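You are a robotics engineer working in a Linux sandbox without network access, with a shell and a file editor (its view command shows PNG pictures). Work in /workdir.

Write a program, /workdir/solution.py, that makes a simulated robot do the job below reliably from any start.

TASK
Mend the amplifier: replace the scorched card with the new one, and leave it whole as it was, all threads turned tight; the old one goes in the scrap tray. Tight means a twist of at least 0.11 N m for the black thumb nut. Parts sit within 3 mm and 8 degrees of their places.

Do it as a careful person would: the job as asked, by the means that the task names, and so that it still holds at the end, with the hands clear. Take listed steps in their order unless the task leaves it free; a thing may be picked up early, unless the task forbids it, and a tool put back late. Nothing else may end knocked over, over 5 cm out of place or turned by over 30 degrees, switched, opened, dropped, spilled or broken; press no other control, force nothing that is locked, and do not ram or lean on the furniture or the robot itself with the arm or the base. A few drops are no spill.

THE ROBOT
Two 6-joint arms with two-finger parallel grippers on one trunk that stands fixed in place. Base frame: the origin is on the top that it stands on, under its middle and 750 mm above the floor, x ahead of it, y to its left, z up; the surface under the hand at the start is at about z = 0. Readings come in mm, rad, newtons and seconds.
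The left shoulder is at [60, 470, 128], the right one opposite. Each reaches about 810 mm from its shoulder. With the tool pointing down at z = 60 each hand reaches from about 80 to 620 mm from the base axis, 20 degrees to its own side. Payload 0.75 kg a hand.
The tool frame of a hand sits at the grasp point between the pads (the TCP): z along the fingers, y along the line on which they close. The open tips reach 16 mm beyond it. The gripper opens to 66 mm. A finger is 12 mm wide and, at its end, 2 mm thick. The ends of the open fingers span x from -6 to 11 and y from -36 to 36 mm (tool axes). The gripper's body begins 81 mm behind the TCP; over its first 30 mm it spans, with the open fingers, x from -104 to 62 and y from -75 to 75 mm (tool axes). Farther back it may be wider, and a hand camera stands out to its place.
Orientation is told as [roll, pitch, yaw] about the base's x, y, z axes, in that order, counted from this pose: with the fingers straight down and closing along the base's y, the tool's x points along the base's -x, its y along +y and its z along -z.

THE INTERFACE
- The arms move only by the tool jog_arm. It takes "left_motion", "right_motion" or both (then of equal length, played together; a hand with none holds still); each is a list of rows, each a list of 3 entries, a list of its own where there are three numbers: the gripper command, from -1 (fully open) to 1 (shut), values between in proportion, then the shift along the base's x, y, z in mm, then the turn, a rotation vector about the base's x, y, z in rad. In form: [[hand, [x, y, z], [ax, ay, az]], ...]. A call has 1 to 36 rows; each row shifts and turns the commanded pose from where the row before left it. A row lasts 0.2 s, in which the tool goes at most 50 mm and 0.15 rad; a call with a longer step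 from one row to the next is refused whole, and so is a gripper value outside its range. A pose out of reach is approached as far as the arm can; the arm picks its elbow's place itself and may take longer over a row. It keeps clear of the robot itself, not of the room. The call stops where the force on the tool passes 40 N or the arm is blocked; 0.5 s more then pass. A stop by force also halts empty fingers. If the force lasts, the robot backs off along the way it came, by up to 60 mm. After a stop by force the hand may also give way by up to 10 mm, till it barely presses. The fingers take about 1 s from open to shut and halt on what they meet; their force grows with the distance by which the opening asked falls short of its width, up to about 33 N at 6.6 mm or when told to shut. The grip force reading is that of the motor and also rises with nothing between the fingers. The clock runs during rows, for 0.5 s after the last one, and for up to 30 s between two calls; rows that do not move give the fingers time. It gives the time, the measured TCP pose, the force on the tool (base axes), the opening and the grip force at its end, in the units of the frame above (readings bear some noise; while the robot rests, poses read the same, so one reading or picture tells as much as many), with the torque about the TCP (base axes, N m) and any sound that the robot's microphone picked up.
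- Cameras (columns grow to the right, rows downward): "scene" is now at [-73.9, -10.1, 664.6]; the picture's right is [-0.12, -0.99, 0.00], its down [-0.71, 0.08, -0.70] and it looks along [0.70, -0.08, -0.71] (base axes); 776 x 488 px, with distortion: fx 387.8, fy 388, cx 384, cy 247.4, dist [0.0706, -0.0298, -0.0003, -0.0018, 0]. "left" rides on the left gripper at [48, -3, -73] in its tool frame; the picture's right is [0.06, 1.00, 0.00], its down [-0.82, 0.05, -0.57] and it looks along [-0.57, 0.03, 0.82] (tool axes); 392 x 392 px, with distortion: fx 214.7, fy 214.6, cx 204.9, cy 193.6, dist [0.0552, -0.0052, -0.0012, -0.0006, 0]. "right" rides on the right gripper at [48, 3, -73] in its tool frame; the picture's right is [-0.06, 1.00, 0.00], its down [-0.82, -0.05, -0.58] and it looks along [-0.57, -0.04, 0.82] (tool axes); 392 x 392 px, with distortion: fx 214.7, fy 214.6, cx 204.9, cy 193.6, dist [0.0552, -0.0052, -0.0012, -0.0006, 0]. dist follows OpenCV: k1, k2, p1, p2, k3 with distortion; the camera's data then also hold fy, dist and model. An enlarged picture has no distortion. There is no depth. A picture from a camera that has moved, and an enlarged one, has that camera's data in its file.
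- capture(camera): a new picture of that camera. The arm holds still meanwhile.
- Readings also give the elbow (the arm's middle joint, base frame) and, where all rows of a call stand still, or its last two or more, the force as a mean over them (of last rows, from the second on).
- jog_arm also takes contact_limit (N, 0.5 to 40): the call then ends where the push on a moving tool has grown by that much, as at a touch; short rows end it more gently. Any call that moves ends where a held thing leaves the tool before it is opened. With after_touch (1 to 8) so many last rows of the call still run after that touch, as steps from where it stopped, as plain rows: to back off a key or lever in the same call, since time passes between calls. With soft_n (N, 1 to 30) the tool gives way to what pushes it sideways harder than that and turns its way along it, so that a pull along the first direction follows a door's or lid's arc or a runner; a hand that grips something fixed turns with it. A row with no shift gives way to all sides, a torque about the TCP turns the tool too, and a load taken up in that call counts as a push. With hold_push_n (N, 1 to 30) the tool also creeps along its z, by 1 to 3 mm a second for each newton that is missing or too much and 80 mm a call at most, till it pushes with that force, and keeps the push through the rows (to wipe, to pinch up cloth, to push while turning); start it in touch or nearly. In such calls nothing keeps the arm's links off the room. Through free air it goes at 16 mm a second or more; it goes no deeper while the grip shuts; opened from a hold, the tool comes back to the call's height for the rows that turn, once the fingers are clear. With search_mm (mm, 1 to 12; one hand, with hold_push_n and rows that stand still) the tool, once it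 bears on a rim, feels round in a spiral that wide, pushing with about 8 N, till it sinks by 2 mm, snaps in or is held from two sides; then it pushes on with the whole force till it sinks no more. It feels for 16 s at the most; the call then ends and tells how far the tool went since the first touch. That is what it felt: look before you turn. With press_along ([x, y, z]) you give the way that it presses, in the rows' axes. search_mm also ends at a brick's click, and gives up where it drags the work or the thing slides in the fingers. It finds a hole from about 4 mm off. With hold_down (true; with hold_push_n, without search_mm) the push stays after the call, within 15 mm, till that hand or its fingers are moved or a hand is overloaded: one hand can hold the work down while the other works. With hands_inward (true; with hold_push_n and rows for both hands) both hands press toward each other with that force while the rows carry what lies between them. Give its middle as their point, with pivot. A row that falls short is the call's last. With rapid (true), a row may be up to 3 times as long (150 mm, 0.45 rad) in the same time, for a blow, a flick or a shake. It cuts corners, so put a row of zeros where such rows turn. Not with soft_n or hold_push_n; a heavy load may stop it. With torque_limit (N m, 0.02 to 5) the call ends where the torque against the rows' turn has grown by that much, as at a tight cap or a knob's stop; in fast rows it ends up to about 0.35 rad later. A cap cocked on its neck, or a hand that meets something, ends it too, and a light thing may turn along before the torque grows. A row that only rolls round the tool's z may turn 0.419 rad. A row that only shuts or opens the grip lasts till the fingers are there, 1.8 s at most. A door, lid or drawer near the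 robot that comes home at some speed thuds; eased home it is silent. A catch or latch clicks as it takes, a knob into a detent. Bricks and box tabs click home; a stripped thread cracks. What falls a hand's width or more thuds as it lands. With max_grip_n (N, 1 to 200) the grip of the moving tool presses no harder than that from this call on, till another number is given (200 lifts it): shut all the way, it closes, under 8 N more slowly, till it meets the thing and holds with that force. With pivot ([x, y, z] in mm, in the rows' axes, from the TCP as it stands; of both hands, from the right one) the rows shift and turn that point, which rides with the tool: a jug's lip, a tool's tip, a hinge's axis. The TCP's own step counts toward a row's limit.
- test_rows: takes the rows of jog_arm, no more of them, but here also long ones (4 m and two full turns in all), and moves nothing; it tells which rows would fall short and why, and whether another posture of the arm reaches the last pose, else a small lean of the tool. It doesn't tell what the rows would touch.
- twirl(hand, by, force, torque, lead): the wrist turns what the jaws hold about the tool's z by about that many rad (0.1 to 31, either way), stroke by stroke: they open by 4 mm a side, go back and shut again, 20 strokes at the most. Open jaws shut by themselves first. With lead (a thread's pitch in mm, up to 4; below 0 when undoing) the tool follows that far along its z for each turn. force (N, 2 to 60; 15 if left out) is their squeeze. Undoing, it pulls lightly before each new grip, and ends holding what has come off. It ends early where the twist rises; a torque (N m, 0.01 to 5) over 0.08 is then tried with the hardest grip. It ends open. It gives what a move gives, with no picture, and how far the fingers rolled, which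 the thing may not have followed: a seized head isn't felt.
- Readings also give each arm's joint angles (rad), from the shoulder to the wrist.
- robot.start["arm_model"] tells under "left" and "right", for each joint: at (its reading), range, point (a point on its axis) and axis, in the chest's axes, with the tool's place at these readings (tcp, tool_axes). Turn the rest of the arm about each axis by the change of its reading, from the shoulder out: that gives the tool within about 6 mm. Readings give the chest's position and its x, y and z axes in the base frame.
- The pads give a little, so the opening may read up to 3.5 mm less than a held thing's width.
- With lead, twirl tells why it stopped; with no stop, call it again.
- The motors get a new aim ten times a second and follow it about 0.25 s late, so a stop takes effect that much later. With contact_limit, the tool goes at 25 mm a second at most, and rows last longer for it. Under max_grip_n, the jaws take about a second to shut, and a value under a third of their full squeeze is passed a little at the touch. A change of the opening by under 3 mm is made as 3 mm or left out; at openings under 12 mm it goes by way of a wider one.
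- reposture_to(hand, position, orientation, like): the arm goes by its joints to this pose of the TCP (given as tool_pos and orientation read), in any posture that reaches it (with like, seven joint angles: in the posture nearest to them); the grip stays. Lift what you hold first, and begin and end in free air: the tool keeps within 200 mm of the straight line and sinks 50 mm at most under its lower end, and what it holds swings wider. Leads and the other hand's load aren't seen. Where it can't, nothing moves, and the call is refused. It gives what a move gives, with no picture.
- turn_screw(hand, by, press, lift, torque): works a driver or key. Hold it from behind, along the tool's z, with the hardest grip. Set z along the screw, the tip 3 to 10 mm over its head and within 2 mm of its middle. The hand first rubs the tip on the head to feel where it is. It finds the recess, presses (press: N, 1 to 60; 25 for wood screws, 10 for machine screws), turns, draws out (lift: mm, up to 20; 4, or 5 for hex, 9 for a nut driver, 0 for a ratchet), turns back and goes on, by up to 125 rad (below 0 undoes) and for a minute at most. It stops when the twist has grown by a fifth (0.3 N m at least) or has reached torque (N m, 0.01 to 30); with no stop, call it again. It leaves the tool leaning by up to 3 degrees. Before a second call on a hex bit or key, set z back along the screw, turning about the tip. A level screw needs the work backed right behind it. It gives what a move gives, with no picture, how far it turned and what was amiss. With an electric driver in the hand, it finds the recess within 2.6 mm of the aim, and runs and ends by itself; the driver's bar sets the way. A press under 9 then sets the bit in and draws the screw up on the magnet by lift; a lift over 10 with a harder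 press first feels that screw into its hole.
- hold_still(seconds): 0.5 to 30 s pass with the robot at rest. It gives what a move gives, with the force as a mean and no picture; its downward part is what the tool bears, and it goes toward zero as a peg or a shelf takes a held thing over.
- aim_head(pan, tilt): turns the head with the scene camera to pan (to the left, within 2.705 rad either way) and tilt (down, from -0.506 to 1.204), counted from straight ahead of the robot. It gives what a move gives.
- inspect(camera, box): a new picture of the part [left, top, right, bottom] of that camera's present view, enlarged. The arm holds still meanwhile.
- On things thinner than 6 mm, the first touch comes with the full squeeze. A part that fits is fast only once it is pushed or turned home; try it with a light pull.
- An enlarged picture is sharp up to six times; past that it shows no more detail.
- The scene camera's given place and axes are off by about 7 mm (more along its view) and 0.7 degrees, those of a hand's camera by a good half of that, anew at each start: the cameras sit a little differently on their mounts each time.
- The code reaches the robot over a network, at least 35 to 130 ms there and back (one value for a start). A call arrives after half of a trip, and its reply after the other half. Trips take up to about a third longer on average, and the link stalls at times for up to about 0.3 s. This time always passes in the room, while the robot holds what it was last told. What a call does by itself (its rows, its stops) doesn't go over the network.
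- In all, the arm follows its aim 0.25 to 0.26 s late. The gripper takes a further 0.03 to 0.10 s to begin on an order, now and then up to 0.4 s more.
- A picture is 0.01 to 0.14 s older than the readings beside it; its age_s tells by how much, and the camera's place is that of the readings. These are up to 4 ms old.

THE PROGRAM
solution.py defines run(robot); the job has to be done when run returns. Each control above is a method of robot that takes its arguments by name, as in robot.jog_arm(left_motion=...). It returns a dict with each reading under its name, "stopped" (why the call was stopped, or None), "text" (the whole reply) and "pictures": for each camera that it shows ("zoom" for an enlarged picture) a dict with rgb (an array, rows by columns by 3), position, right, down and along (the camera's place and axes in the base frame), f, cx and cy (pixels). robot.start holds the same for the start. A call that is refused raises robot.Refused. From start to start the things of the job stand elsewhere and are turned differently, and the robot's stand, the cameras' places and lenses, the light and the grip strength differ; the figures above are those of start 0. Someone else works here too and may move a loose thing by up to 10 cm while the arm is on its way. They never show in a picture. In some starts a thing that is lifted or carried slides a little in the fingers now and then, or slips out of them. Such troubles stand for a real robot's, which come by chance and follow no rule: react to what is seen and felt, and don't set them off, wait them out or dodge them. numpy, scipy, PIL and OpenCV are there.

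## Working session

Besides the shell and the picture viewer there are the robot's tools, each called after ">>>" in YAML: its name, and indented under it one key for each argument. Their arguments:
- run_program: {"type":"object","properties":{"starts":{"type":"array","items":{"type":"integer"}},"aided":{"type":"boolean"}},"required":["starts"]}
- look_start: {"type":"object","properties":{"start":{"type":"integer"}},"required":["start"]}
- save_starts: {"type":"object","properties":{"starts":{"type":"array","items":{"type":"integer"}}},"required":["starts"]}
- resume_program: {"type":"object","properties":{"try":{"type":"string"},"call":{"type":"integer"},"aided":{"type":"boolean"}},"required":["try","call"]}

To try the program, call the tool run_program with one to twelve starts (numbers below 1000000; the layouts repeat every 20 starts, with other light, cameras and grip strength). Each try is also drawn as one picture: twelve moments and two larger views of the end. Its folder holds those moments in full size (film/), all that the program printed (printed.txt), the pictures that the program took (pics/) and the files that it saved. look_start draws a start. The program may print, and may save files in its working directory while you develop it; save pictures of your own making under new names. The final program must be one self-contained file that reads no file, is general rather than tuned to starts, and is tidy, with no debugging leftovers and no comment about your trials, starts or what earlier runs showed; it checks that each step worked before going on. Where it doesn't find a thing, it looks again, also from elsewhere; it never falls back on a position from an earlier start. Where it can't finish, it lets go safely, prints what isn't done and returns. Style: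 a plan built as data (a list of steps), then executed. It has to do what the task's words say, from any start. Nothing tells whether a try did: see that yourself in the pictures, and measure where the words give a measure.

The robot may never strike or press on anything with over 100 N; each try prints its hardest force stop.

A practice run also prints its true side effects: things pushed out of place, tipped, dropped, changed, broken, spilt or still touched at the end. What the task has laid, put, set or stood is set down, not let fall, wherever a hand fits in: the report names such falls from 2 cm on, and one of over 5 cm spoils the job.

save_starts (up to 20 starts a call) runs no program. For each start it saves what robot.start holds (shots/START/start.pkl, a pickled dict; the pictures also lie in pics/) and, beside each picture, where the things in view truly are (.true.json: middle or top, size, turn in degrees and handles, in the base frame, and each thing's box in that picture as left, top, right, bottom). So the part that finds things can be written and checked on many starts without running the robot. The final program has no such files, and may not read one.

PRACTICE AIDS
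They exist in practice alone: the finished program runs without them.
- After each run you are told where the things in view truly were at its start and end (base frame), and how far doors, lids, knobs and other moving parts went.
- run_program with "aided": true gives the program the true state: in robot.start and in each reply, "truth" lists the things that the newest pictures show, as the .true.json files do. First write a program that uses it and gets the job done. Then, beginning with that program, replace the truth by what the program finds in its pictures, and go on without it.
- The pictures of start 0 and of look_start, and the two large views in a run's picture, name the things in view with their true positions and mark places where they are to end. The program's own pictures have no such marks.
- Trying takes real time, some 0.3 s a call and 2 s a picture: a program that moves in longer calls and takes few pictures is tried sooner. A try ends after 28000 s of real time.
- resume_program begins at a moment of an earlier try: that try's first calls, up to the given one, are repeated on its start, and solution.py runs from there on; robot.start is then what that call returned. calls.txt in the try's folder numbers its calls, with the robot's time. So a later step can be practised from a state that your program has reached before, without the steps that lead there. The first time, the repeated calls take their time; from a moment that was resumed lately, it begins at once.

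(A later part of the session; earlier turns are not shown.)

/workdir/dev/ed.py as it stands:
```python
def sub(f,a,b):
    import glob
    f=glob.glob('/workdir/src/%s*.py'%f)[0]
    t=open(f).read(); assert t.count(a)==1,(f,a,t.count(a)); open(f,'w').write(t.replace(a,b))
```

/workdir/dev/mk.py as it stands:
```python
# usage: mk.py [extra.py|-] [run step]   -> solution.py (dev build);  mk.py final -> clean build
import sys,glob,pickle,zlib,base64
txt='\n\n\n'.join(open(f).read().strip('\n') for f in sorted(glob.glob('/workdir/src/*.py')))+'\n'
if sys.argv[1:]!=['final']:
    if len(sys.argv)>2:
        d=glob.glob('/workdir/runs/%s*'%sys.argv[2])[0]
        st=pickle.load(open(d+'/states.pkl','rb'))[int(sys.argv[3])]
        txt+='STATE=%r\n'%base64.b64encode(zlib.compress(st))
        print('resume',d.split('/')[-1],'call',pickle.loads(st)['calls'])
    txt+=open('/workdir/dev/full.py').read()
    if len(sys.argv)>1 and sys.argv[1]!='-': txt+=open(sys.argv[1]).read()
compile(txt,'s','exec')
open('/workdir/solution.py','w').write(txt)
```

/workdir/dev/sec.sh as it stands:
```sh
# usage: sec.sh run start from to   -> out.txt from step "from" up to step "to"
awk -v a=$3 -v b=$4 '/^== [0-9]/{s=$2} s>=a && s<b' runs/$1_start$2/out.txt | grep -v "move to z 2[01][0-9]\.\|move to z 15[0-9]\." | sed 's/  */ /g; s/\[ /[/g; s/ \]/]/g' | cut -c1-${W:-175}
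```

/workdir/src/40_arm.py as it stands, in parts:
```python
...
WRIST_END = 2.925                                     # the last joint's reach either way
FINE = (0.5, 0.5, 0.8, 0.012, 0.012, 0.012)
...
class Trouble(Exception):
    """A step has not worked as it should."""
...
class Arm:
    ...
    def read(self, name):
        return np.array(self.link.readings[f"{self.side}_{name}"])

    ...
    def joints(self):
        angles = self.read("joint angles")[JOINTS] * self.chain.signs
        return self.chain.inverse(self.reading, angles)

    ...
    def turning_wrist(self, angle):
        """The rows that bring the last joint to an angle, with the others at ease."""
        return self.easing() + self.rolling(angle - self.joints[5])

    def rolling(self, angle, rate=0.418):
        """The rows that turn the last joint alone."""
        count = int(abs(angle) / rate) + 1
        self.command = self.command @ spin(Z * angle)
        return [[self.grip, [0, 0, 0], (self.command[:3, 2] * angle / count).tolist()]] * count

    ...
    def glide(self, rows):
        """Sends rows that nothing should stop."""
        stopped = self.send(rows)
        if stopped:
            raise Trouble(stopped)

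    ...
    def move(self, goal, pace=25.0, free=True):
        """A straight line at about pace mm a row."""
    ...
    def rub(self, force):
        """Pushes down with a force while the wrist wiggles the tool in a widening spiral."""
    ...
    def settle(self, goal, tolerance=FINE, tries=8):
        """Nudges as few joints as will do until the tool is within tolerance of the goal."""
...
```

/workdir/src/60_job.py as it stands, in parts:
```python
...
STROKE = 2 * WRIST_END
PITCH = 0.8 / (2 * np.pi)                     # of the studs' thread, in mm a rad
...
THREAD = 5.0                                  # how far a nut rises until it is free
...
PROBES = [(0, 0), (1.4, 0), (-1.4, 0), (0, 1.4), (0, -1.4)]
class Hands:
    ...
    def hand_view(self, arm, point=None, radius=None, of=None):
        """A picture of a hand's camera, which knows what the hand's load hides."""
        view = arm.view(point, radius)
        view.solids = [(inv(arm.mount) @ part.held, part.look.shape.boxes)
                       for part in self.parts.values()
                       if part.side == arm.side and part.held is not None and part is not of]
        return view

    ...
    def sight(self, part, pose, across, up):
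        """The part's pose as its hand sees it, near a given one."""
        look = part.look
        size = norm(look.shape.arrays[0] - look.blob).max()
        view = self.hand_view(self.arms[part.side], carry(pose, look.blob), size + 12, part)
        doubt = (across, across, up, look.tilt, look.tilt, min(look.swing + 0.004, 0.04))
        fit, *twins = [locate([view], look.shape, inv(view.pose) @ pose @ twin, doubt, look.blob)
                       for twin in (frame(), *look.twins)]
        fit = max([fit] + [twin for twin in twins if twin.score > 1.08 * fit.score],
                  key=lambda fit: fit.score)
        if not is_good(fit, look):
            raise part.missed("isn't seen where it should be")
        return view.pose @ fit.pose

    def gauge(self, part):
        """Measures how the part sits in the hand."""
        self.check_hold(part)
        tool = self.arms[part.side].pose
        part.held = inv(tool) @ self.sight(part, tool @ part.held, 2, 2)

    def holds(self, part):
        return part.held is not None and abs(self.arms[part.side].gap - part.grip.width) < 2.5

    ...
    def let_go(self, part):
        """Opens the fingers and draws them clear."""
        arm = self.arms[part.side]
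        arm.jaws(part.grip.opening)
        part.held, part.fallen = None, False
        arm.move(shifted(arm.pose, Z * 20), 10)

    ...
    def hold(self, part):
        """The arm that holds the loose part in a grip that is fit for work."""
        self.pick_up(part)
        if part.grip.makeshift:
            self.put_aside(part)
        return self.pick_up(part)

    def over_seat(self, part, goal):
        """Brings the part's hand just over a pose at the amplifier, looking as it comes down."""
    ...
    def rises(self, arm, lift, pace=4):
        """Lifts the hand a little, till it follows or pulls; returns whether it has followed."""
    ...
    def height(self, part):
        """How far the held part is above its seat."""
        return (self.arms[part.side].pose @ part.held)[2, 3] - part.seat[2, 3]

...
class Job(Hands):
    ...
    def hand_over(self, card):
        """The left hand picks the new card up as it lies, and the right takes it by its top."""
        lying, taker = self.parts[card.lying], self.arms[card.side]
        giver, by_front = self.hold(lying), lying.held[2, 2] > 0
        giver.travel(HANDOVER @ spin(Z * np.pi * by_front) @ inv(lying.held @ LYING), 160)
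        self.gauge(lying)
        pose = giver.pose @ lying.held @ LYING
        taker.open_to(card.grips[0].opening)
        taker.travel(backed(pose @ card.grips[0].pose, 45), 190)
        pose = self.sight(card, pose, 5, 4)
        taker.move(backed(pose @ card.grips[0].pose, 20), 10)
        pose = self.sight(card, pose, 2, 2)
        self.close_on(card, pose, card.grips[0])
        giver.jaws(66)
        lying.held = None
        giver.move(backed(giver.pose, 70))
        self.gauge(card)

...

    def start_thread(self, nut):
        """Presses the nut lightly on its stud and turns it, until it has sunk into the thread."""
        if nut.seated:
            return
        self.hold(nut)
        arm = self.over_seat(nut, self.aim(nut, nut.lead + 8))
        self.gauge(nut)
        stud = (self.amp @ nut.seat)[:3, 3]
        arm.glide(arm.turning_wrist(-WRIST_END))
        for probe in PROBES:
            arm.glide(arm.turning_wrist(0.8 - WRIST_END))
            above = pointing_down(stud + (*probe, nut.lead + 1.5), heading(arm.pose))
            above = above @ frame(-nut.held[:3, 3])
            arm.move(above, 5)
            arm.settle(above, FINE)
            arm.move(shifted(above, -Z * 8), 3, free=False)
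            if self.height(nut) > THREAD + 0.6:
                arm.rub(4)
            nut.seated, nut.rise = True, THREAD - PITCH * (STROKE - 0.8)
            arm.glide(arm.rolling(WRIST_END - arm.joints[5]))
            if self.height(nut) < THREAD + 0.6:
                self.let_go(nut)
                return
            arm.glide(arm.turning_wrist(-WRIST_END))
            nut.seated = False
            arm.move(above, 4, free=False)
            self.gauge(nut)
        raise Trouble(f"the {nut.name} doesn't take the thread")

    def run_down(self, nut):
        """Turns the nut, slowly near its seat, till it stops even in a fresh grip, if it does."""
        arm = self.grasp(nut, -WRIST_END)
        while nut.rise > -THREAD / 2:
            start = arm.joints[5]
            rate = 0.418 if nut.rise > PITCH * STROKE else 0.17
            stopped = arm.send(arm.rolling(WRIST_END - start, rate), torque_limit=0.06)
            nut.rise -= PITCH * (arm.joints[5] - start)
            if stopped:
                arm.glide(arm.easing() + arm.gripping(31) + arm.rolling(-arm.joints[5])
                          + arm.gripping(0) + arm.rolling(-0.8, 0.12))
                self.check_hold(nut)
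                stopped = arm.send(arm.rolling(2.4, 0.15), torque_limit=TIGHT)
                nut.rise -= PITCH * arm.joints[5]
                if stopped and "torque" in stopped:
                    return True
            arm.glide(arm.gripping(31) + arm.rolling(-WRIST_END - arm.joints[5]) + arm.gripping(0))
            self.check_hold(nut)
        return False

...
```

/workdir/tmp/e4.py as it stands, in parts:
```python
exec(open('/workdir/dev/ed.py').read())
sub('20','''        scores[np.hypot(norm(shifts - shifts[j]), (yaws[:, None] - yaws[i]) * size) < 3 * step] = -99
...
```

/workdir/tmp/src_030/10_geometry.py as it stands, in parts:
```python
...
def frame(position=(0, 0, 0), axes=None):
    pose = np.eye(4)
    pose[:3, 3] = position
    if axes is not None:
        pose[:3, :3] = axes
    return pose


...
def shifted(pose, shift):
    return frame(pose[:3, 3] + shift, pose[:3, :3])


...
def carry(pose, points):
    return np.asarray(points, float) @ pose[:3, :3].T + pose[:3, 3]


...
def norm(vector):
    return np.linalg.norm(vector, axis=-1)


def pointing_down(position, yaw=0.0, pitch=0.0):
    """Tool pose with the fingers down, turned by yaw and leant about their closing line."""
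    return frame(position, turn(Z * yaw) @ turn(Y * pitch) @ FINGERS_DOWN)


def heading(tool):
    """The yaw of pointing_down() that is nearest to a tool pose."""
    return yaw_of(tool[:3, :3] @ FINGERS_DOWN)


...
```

```bash
cd /workdir; python3 - <<'E'
exec(open('/workdir/dev/ed.py').read())
sub('60','''        view = self.hand_view(self.arms[part.side], carry(pose, look.blob), size + 12, part)
''','''        view = self.hand_view(self.arms[part.side], carry(pose, look.blob),
                              size + max(12, 2.4 * across), part)
''')
sub('60','''self.sight(card, pose, 5, 4)''','''self.sight(card, pose, 11, 8)''')
a=open('/workdir/src/60_job.py').read()
old=a[a.index("    def start_thread(self, nut):"):a.index("    def run_down(self, nut):")]
new='''    def try_stud(self, nut, above):
        """Presses the nut lightly down from a pose and turns it; returns whether it has taken."""
        arm, aim = self.arms[nut.side], (above @ nut.held)[:2, 3]

        def has_strayed(limit):
            return norm((arm.pose @ nut.held)[:2, 3] - aim) > limit

        def has_sunk():
            return self.height(nut) < THREAD + 0.6

        arm.move(above, 5)
        arm.settle(above, FINE)
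        arm.move(shifted(above, -Z * 8), 3, free=False)
        if not has_sunk():
            if has_strayed(2):
                return False
            arm.rub(4)
        if has_strayed(3.8 if has_sunk() else 3):
            return False
        nut.seated, nut.rise = True, THREAD - PITCH * (STROKE - 0.8)
        arm.glide(arm.rolling(WRIST_END - arm.joints[5]))
        with contextlib.suppress(Trouble):
            self.gauge(nut)
        if self.holds(nut) and has_sunk() and not has_strayed(4):
            return True
        arm.glide(arm.turning_wrist(-WRIST_END))
        nut.seated = False
        return False

    def start_thread(self, nut):
        """Tries the nut on its stud, round where that seems to be, until it takes the thread."""
        if nut.seated:
            return
        self.hold(nut)
        arm = self.over_seat(nut, self.aim(nut, nut.lead + 8))
        stud = (self.amp @ nut.seat)[:3, 3]
        self.gauge(nut)
        arm.glide(arm.turning_wrist(-WRIST_END))
        for probe in PROBES:
            arm.glide(arm.turning_wrist(0.8 - WRIST_END))
            above = pointing_down(stud + (*probe, nut.lead + 1.5), heading(arm.pose))
            above = above @ frame(-nut.held[:3, 3])
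            if self.try_stud(nut, above):
                self.let_go(nut)
                return
            self.rises(arm, 4)
            self.gauge(nut)
        raise Trouble(f"the {nut.name} doesn't take the thread")

'''
sub('60',old,new)
E
python3 dev/mk.py; W=190 bash dev/sec.sh 036 111 22 23; W=190 bash dev/sec.sh 036 115 24 25;  W=190 bash dev/sec.sh 036 111 14 15
```

```text
== 22 start the front right nut | call 373 t 808 real 2090
376 recognise dark 42/0.89 42/0.89 42/0.88 42/0.88 9/0.19 [(array([232.4, -253.7, 5.]), 0)] [1] near [231.1 -194.8 5.6] 1
378 pick_up:front right nut 36 0.75 [-0.3 -0.6 0.1 0. 0. -0.]
380 pick_up:front right nut 36 0.76 [-0. -0.2 0. 0. 0. -0.]
381 settle 0.8 r [231.9 -195.3 24.2] q6 1.00 gap 35.8 F [1.5 0.2 3.4]
382 grip r [231.5 -195.7 24.] q6 1.00 gap 20.8 F [-3.8 -3.6 0.1] est [231.2 -194.7 5.9] true [224. -201. 12.] y-144 t1
383 move to z 50.0 r [232.1 -194.1 50.1] q6 1.00 gap 20.8 F [-0.6 0.1 -5.9] est [231.8 -193. 32.] true [225. -199. 38.] y-144 t1
384 gauge:front right nut 26 0.74 [-0.2 -1. 0.2 0. 0. -0.]
386 fix 159 0.82 [1.2 1.4 0.8 0.3 0. 0.6]
388 fix 129 0.76 [0.1 0.3 0.2 0.1 -0.2 0.1]
389 gauge:front right nut 31 0.88 [-0. -0. -0. 0. 0. -0.]
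396 settle 0.6 r [295.4 -55.5 93.1] q6 -2.14 gap 20.8 F [-0.4 -1.8 -1.6] est [295.9 -55.4 75.2] true [290. -59. 82.] y38 t0
397 move to z 85.4 r [296.7 -54.9 91.8] q6 -2.14 gap 20.8 F [-2. -2.5 9.7] est [297.4 -54.8 73.9] true [292. -59. 81.] y38 t0
398 push -4 amp [([333.0, 22.0, 40.0], 0)] r [296.7 -54.8 91.8] q6 -2.14 gap 20.8 F [0. 1.5 11.4] est [297.4 -54.6 73.9] true [292. -59. 81.] y38 t0
399 rub r [298.3 -53. 91.5] q6 -2.13 gap 20.8 F [-0.3 2.4 8.7] est [299.1 -52.7 73.6] true [293. -57. 81.] y38 t1
402 move to z 93.4 r [295.2 -54.4 93.8] q6 -2.13 gap 20.5 F [0.6 -1.4 -1.5] est [295.8 -54.3 75.9] true [290. -58. 84.] y42 t1
403 gauge:front right nut 27 0.80 [0.1 0.1 0.4 -0. 0.1 0.]
413 settle 0.9 r [297. -54.9 92.9] q6 -2.13 gap 20.5 F [0.1 0.6 -0.4] est [297.6 -54.9 75.4] true [292. -59. 83.] y41 t1
414 move to z 85.0 r [297.5 -54.1 91.2] q6 -2.13 gap 20.5 F [3.1 4.7 11.4] est [298.1 -54. 73.7] true [292. -58. 81.] y42 t0
415 push -4 amp [([333.0, 22.0, 40.0], 0)] r [297.5 -54. 91.1] q6 -2.13 gap 20.5 F [-0.4 -0.9 9.8] est [298.1 -53.9 73.6] true [292. -58. 81.] y42 t0
416 rub r [297. -55.5 89.6] q6 -2.14 gap 20.5 F [-3.9 -4.4 5.5] est [297.5 -55.5 72.1] true [291. -59. 80.] y46 t8
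== 24 start the rear right nut | call 440 t 945 real 2551
442 recognise dark 43/0.90 43/0.90 43/0.90 10/0.22 8/0.17 [(array([227. , -254.1, 2.9]), 0)] [1] near [224.1 -252.9 3.8] 1
444 pick_up:rear right nut 34 0.70 [-1.5 1.1 1.4 0. -0. -0.]
446 pick_up:rear right nut 34 0.72 [0.1 0.1 0.1 0. -0. -0.]
447 settle 1.5 r [225.8 -252.4 23.4] q6 0.87 gap 36.3 F [0.5 1.9 2.8]
448 grip r [225.2 -252.5 23.3] q6 0.87 gap 20.3 F [-1.7 0.6 0.2] est [225.7 -252.9 4.4] true [228. -262. 12.] y-162 t0
449 move to z 49.3 r [226.7 -250.5 52.] q6 0.87 gap 20.3 F [0.2 0. -6.3] est [227.2 -250.8 33.1] true [229. -259. 41.] y-162 t0
450 gauge:rear right nut 24 0.69 [-0.2 0.3 -0.5 0. 0. -0.]
452 fix 151 0.81 [-0.5 -1.2 -0.8 -0.6 -0.2 -0.1]
454 fix 139 0.85 [0.1 0. 0.5 -0.1 0.1 0.1]
455 gauge:rear right nut 25 0.72 [-0. -0. 0.1 0. -0. -0.]
461 settle 1.0 r [385.6 -47.5 95.5] q6 -2.13 gap 20.3 F [-5.5 -6.8 0.4] est [385.1 -47.5 76.2] true [387. -57. 81.] y8 t1
462 move to z 86.8 r [385.7 -47.5 94.4] q6 -2.13 gap 20.3 F [6.1 8. 9.2] est [385.4 -47.4 75.1] true [388. -57. 80.] y8 t1
463 push -4 amp [([332.0, 23.0, 40.0], 0)] r [386.4 -48.2 92.5] q6 -2.13 gap 20.3 F [4. 3.6 10.] est [386.1 -48.1 73.2] true [389. -58. 78.] y7 t0
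464 rub r [386.5 -48.2 92.4] q6 -2.13 gap 20.3 F [1.1 0. 7.6] est [386.1 -48.1 73.1] true [389. -58. 78.] y7 t0
467 move to z 94.8 r [386.3 -46.3 100.] q6 -2.13 gap 20.3 F [-3.6 -3.4 -2.7] est [385.9 -46.1 80.7] true [389. -56. 85.] y7 t0
468 gauge:rear right nut 31 0.87 [-0.3 -0. -2.7 0. 0. 0.]
471 settle 1.7 r [387.1 -47.5 96.7] q6 -2.13 gap 20.3 F [4.4 5.2 -1.9] est [387. -47.6 74.7] true [390. -57. 82.] y7 t0
472 move to z 89.5 r [387.2 -47.8 92.8] q6 -2.13 gap 20.3 F [8.4 10.5 5.5] est [387. -47.8 70.8] true [389. -57. 78.] y7 t0
== 14 put the scorched card in the scrap tray | call 167 t 421 real 1039
170 recognise red 133/0.88 133/0.88 62/0.41 [(array([397.5, -244.2, 4.9]), -1)] [2] near [367.1 -164.3 4.] 1
172 recognise red 110/0.98 110/0.98 110/0.97 [(array([394.1, -239.5, 7.7]), 0)] [1] near [397.5 -244.2 4.9] 1
174 scrap:scrap tray 89 0.97 [0.8 -2. -1.3 -0.3 0. 0.1]
176 move to z 43.4 r [395.6 -242.4 49.2] q6 1.82 gap 16.6 F [1.5 -0.2 12.8] est [396.6 -239.2 10.9] true [390. -247. 28.] y-90 t2
```

```bash
cd /workdir; python3 - <<'E'
exec(open('/workdir/dev/ed.py').read())
sub('60','''            self.rises(arm, 4)
            self.gauge(nut)''','''            self.rises(arm, 6)
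            self.gauge(nut)''')
E
cat > dev/x6.py <<'E'
LAST=26
E
python3 dev/mk.py dev/x6.py 036_start108 22
```

```text
resume 036_start108 call 394
```

>>> resume_program:
  try: "036_start108"
  call: 394
  aided: true

```text
start 108: the program ran to its end; ended at 1064 s after 122 calls; force stops 0; side effects: none; picture: runs/037_start108/film.png
truly, at the start (base frame, mm): amplifier lid middle [340.0, 20.0, 76.0], turned -90.0 degrees; new card middle [326.0, 193.0, 14.0], turned -23.0 degrees; black thumb nut middle [289.0, 101.0, 73.0], turned -90.0 degrees; black thumb nut middle [391.0, 101.0, 73.0], turned -90.0 degrees; black thumb nut middle [289.0, -61.0, 73.0], turned -90.0 degrees; black thumb nut middle [391.0, -61.0, 73.0], turned -90.0 degrees; scrap top [390.0, -250.0, 9.0], turned -90.0 degrees; bench amplifier middle [335.0, 20.0, 40.0], turned -90.0 degrees; repair tray middle [330.0, 20.0, 7.0], turned -90.0 degrees; scrap tray middle [390.0, -250.0, 16.0], turned -90.0 degrees; amplifier leaflet middle [626.0, -174.0, 133.0], turned -90.0 degrees; team t-shirt middle [602.0, 262.0, 44.0], its own corners (two of the hem, then the upper outer ends) [[509.0, 255.0, 3.0], [612.0, 281.0, 2.0], [521.0, 138.0, 12.0], [534.0, 322.0, 1.0]], the middle of its top edge [711.0, 231.0, 4.0], 12% lying open
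truly, at the end (base frame, mm): amplifier lid middle [340.0, 19.0, 76.0], turned -91.0 degrees; new card middle [339.0, -10.0, 31.0], turned -91.0 degrees; black thumb nut middle [289.0, 100.0, 73.0], turned 33.0 degrees; black thumb nut middle [391.0, 99.0, 73.0], turned 25.0 degrees; black thumb nut middle [287.0, -62.0, 73.0], turned 131.0 degrees; black thumb nut middle [389.0, -63.0, 73.0], turned 2.0 degrees; scorched card middle [393.0, -249.0, 28.0], turned -90.0 degrees; scrap top [390.0, -250.0, 9.0], turned -90.0 degrees; bench amplifier middle [333.0, 19.0, 40.0], turned -91.0 degrees; repair tray middle [330.0, 20.0, 7.0], turned -90.0 degrees; scrap tray middle [390.0, -250.0, 16.0], turned -90.0 degrees; amplifier leaflet middle [626.0, -174.0, 133.0], turned -90.0 degrees; team t-shirt middle [602.0, 262.0, 44.0], its own corners (two of the hem, then the upper outer ends) [[509.0, 255.0, 3.0], [612.0, 281.0, 2.0], [521.0, 138.0, 12.0], [534.0, 322.0, 1.0]], the middle of its top edge [711.0, 231.0, 4.0], 12% lying open
```

```bash
cd /workdir; ls runs | tail -3; W=190 bash dev/sec.sh 037 108 22 26
```

```text
036_start115
036_start118
037_start108
== 22 start the front right nut | call 394 t 803 real 1881
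397 recognise dark 43/0.91 43/0.91 42/0.88 42/0.88 4/0.10 [(array([230.4, -264.9, 3.3]), 0)] [3] near [224.1 -207.1 6.5] 1
399 pick_up:front right nut 34 0.72 [-3.6 -1.1 0.2 -0. 0. 0.]
401 pick_up:front right nut 36 0.75 [-0.6 -0.2 0.2 -0. 0. 0.]
402 settle 0.7 r [226.7 -206.3 25.] q6 1.13 gap 35.8 F [-0.4 0.6 3.]
403 grip r [226.9 -206.1 24.9] q6 1.13 gap 20.4 F [-1.7 -0.9 -0.2] est [226.7 -206. 5.4] true [226. -199. 12.] y-166 t0
404 move to z 50.9 r [225.5 -207.4 48.5] q6 1.13 gap 20.4 F [1.3 -0.2 -5.5] est [225.3 -207.5 29.] true [224. -200. 36.] y-166 t1
405 gauge:front right nut 25 0.72 [-0.4 0.5 0.1 -0. 0. 0.]
407 fix 156 0.82 [3.8 3.3 0.7 1.3 -1.8 -0.1]
409 fix 123 0.76 [-0.2 0.3 -0.2 0.3 -0.1 0.2]
410 gauge:front right nut 31 0.87 [-0. -0.1 -0.2 0. 0. -0.]
415 settle 0.7 r [286. -70.1 95.3] q6 -2.15 gap 20.4 F [-1.5 -3.4 -1.8] est [287.2 -69.7 75.7] true [290. -60. 83.] y24 t1
416 move to z 87.1 r [287.2 -68.6 93.3] q6 -2.14 gap 20.4 F [0.4 0.5 11.7] est [288.5 -68.1 73.7] true [291. -59. 81.] y23 t1
417 push -4 amp [([334.0, 20.0, 40.0], 0)] r [287.2 -68.6 93.3] q6 -2.14 gap 20.4 F [-0.7 -1.3 9.1] est [288.5 -68.1 73.7] true [291. -59. 81.] y23 t1
418 rub r [289.9 -67.2 92.9] q6 -2.14 gap 20.4 F [4.4 7.4 10.3] est [291.2 -66.5 73.3] true [294. -57. 81.] y23 t2
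419 move to z 98.9 r [290.3 -66.7 99.2] q6 -2.14 gap 20.4 F [-1.4 0.1 -4.2] est [291.6 -66.1 79.6] true [294. -57. 87.] y23 t2
420 gauge:front right nut 21 0.59 [-0. 0. 0.6 0. -0.1 0.]
425 settle 1.5 r [287.9 -70. 95.] q6 -2.12 gap 20.4 F [-0.8 0. 0.2] est [289.1 -69.7 76.] true [291. -60. 83.] y22 t3
426 move to z 86.5 r [288.1 -69.4 93.] q6 -2.12 gap 20.4 F [-0.1 -1.8 13.3] est [289.5 -69. 74.] true [292. -59. 81.] y23 t2
427 push -4 amp [([334.0, 20.0, 40.0], 0)] r [288.2 -69.2 93.] q6 -2.12 gap 20.4 F [2.2 5.1 13.1] est [289.6 -68.8 74.] true [292. -59. 81.] y23 t2
428 rub r [290.1 -68.7 92.9] q6 -2.12 gap 20.4 F [-3.4 -5.5 8.2] est [291.4 -68.2 73.9] true [293. -59. 81.] y22 t2
430 gauge:front right nut 30 0.87 [-0.8 -0. 0.5 0. -0. 0.]
== 23 tighten the front right nut | call 432 t 855 real 2017
434 fix 239 0.74 [-0.5 0. 0.2 0. 0.1 -0.2]
436 fix 200 0.70 [0.1 -0.1 -0.1 0.1 -0.1 0.1]
438 settle 1.4 r [286.8 -71.4 86.5] q6 -2.92 gap 36.4 F [1.1 -0.2 4.1]
439 grip r [285.7 -70.7 86.8] q6 -2.92 gap 20.4 F [-2.6 -3.5 0.] est [287.5 -69.8 68.2] true [288. -61. 78.] y95 t0
440 roll 14 {'torque_limit': 0.06} q6 2.90 M 0.11 [288. -61. 77.] y123 t0
442 roll 14 {'torque_limit': 0.06} q6 2.91 M 0.17 [288. -61. 76.] y153 t0
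444 roll 14 {'torque_limit': 0.06} q6 2.91 M 0.17 [288. -62. 75.] y-177 t0
446 roll 14 {'torque_limit': 0.06} q6 2.91 M 0.14 [288. -62. 75.] y-148 t0
448 roll 14 {'torque_limit': 0.06} q6 2.91 M 0.18 [288. -62. 74.] y-119 t0
450 roll 35 {'torque_limit': 0.06} q6 2.92 M 0.11 [288. -62. 73.] y-89 t0
452 STOPPED stopped in row 16 (right hand): the torque grew by the amount asked; t
452 roll 35 {'torque_limit': 0.06} q6 -0.41 M -0.25 stop [288. -62. 73.] y134 t0
454 STOPPED stopped in row 8 (right hand): the torque grew by the amount asked; th
454 roll 17 {'torque_limit': 0.14} q6 0.16 M -0.23 stop [288. -62. 73.] y131 t0
458 fix 203 0.71 [-0.2 -1.1 -0.2 -0.2 0. 0.1]
459 looks_seated:front right nut 36 0.74 [-1.3 -0.1 -0.3 -0. 0. -0.]
== 24 start the rear right nut | call 459 t 947 real 2312
461 recognise dark 41/0.87 41/0.87 41/0.87 6/0.13 4/0.11 [(array([225.1, -269.5, 3.8]), 0)] [1] near [222.2 -267.3 3.5] 1
463 pick_up:rear right nut 33 0.70 [-1.4 1.2 1.2 -0. -0. 0.]
465 pick_up:rear right nut 37 0.77 [0. 0.5 0.2 -0. -0. 0.]
466 settle 0.6 r [225.4 -267.2 23.7] q6 0.99 gap 36.3 F [0. 0.8 2.1]
467 grip r [225.6 -267.1 23.6] q6 0.98 gap 20.4 F [0.8 4.1 0.6] est [223.8 -267.8 5.2] true [225. -259. 12.] y-165 t0
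468 move to z 49.5 r [225.3 -267.5 48.3] q6 0.98 gap 20.4 F [-0.2 0. -5.4] est [223.3 -268.3 29.9] true [224. -259. 37.] y-165 t1
469 gauge:rear right nut 25 0.71 [0.2 0.6 -0.4 -0. 0. 0.]
471 fix 143 0.77 [-0.9 -0.6 -0.5 -0.3 0.6 -0.2]
473 fix 134 0.79 [-0.2 -0. 0.1 -0.1 0.2 0.1]
474 gauge:rear right nut 27 0.76 [-0.1 0. 0.1 -0. 0. 0.]
484 settle 1.3 r [388.3 -70.1 94.8] q6 -2.14 gap 20.4 F [1.7 3.5 2.1] est [389.5 -70. 76.1] true [391. -62. 83.] y14 t2
485 move to z 86.2 r [387.9 -70.9 89.6] q6 -2.14 gap 20.4 F [-7.8 -9. 2.8] est [389.1 -70.9 70.9] true [390. -63. 78.] y14 t0
487 gauge:rear right nut 30 0.86 [1.1 -0.1 0.4 0. -0. 0.]
== 25 tighten the rear right nut | call 489 t 983 real 2411
491 fix 221 0.73 [0.3 -0.2 0.2 -0. -0.3 -0.1]
493 fix 193 0.71 [0.3 0.2 0.1 -0. 0.1 0.1]
497 settle 1.6 r [387.9 -70.7 86.3] q6 -2.91 gap 36.4 F [5.7 8.1 1.3]
498 grip r [388. -70.9 86.2] q6 -2.91 gap 20.5 F [-4.6 -3.3 -0.5] est [389.5 -69.9 68.2] true [390. -63. 77.] y84 t0
499 roll 14 {'torque_limit': 0.06} q6 2.92 M 0.12 [390. -63. 76.] y113 t0
501 roll 14 {'torque_limit': 0.06} q6 2.91 M 0.09 [390. -63. 76.] y143 t0
503 roll 14 {'torque_limit': 0.06} q6 2.91 M 0.13 [389. -63. 75.] y175 t0
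505 roll 14 {'torque_limit': 0.06} q6 2.91 M 0.09 [389. -63. 74.] y-157 t0
507 roll 14 {'torque_limit': 0.06} q6 2.91 M 0.1 [388. -64. 73.] y-128 t0
509 STOPPED stopped in row 26 (right hand): the torque grew by the amount asked; t
509 roll 35 {'torque_limit': 0.06} q6 1.19 M -0.31 stop [389. -63. 73.] y3 t0
511 STOPPED stopped in row 8 (right hand): the torque grew by the amount asked; th
511 roll 17 {'torque_limit': 0.14} q6 0.17 M -0.3 stop [389. -63. 73.] y2 t0
515 fix 214 0.72 [-1. -0.9 -0.2 0. -0. -0.4]
516 looks_seated:rear right nut 31 0.65 [-2.5 -2.1 0.1 -0. -0. 0.]
== END call 516 t 1064 real 2712
```

```bash
cd /workdir; echo "LAST=16" > dev/x6.py; python3 dev/mk.py dev/x6.py 036_start109 15
```

```text
resume 036_start109 call 188
```

>>> resume_program:
  try: "036_start109"
  call: 188
  aided: true

```text
start 109: the program ran to its end; ended at 527 s after 47 calls; force stops 0; side effects: none; picture: runs/038_start109/film.png
truly, at the start (base frame, mm): amplifier lid middle [340.0, -30.0, 76.0], turned -90.0 degrees; new card middle [342.0, 197.0, 14.0], turned -153.0 degrees; black thumb nut middle [289.0, 51.0, 73.0], turned -90.0 degrees; black thumb nut middle [391.0, 51.0, 73.0], turned -90.0 degrees; black thumb nut middle [289.0, -111.0, 73.0], turned -90.0 degrees; black thumb nut middle [391.0, -111.0, 73.0], turned -90.0 degrees; scrap top [390.0, -300.0, 9.0], turned -90.0 degrees; scrap tray middle [390.0, -300.0, 16.0], turned -90.0 degrees; bench amplifier middle [334.0, -30.0, 40.0], turned -90.0 degrees; repair tray middle [330.0, -30.0, 7.0], turned -90.0 degrees; amplifier leaflet middle [616.0, -171.0, 133.0], turned -90.0 degrees; team t-shirt middle [602.0, 212.0, 44.0], its own corners (two of the hem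, then the upper outer ends) [[509.0, 205.0, 3.0], [612.0, 231.0, 2.0], [521.0, 88.0, 12.0], [534.0, 272.0, 1.0]], the middle of its top edge [711.0, 181.0, 4.0], 12% lying open
truly, at the end (base frame, mm): yellow retainer bar middle [278.0, -219.0, 11.0], turned -90.0 degrees; amplifier lid middle [101.0, -199.0, 13.0], turned -88.0 degrees; new card middle [339.0, -57.0, 31.0], turned -91.0 degrees; black thumb nut middle [225.0, 189.0, 12.0], turned -42.0 degrees; black thumb nut middle [227.0, 252.0, 12.0], turned -46.0 degrees; black thumb nut middle [223.0, -249.0, 12.0], turned -131.0 degrees; black thumb nut middle [225.0, -311.0, 12.0], turned -130.0 degrees; scorched card middle [395.0, -293.0, 28.0], turned -88.0 degrees; scrap top [390.0, -300.0, 9.0], turned -90.0 degrees; bench amplifier middle [333.0, -29.0, 40.0], turned -90.0 degrees; repair tray middle [330.0, -30.0, 7.0], turned -90.0 degrees; scrap tray middle [390.0, -300.0, 16.0], turned -90.0 degrees; amplifier leaflet middle [616.0, -171.0, 133.0], turned -90.0 degrees; team t-shirt middle [602.0, 212.0, 44.0], its own corners (two of the hem, then the upper outer ends) [[509.0, 205.0, 3.0], [612.0, 231.0, 2.0], [521.0, 88.0, 12.0], [534.0, 272.0, 1.0]], the middle of its top edge [711.0, 181.0, 4.0], 12% lying open
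```

```bash
cd /workdir; W=170 bash dev/sec.sh 038 109 15 17 | grep -v "lying card\|push"
```

```text
== 15 plug in the new card | call 188 t 448 real 1093
191 recognise striped 236/0.84 236/0.84 78/0.34 82/0.29 75/0.27 [(array([338.6, 200.5, 4.]), -63)] [1] near [358.5 157.4 4.] 1
193 recognise striped 238/0.84 238/0.84 237/0.84 69/0.25 39/0.43 [(array([333.9, 199.2, 3.]), -63)] [1] near [338.6 200.5 4.] 1
199 settle 0.6 l [336.9 196.2 31.9] q6 0.37 gap 52.0 F [4. -2.4 -3.6]
200 grip l [337. 196. 32.1] q6 0.37 gap 30.8 F [0.9 0.1 0.3] est [335.2 198.6 3.9] true [342. 197. 14.] y-153 t90
201 move to z 58.1 l [337.8 195.8 58.2] q6 0.36 gap 30.8 F [1.4 0.6 -4.7] est [336. 198.4 30.] true [343. 196. 40.] y-153 t90
206 hand_over:new card 146 0.82 [15.5 -5.6 9.9 -1. -2.5 0.9]
208 hand_over:new card 154 0.84 [-1.6 -0.8 -1. -0.3 0.4 -0.1]
212 settle 0.4 r [206.6 -4.8 175.] q6 0.29 gap 43.9 F [2.4 4.9 -1.2]
213 grip r [206.7 -5.8 173.9] q6 0.29 gap 16.9 F [2.2 2.8 0.1] est [204.8 24.2 148.6] true [196. 7. 143.] y0 t44
216 gauge:new card 122 0.76 [-1.7 0.5 -1. 0.1 0. -0.1]
219 fix 179 0.86 [-0.3 6.4 9.4 1.7 -0. 0.7]
221 fix 142 0.81 [1.7 -0.7 0.2 -0.2 -0.4 -0.5]
222 gauge:new card 120 0.76 [0. 0. -0.1 -0.5 0.6 0.]
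224 fix 130 0.79 [-0. -0.1 -0.2 -0. -0.1 -0.2]
228 settle 1.0 r [338.1 -63.9 61.7] q6 2.25 gap 16.8 F [0. -0.3 -0.7] est [338.1 -60.3 21.6] true [339. -57. 40.] y-90 t0
229 move to z 53.2 r [338.1 -64.6 54.] q6 2.25 gap 16.8 F [-4.3 -5.4 2.1] est [338.1 -61.1 13.8] true [339. -58. 32.] y-90 t0
232 SOUND snap
235 looks_seated:new card 147 0.81 [-0.2 -0.3 0.7 0.1 -0.2 0.]
== END call 235 t 527 real 1268
```

```bash
cd /workdir; python3 dev/mk.py final; rm -rf tmp/src_039; cp -r src tmp/src_039; cp solution.py tmp/solution_039.py; wc -l solution.py; awk 'length>100' solution.py | wc -l; python3 -m pyflakes solution.py 2>&1 | head; grep -n "open(\|pickle\|truth" solution.py
```

```text
1738 solution.py
0
python3.13: No module named pyflakes
```

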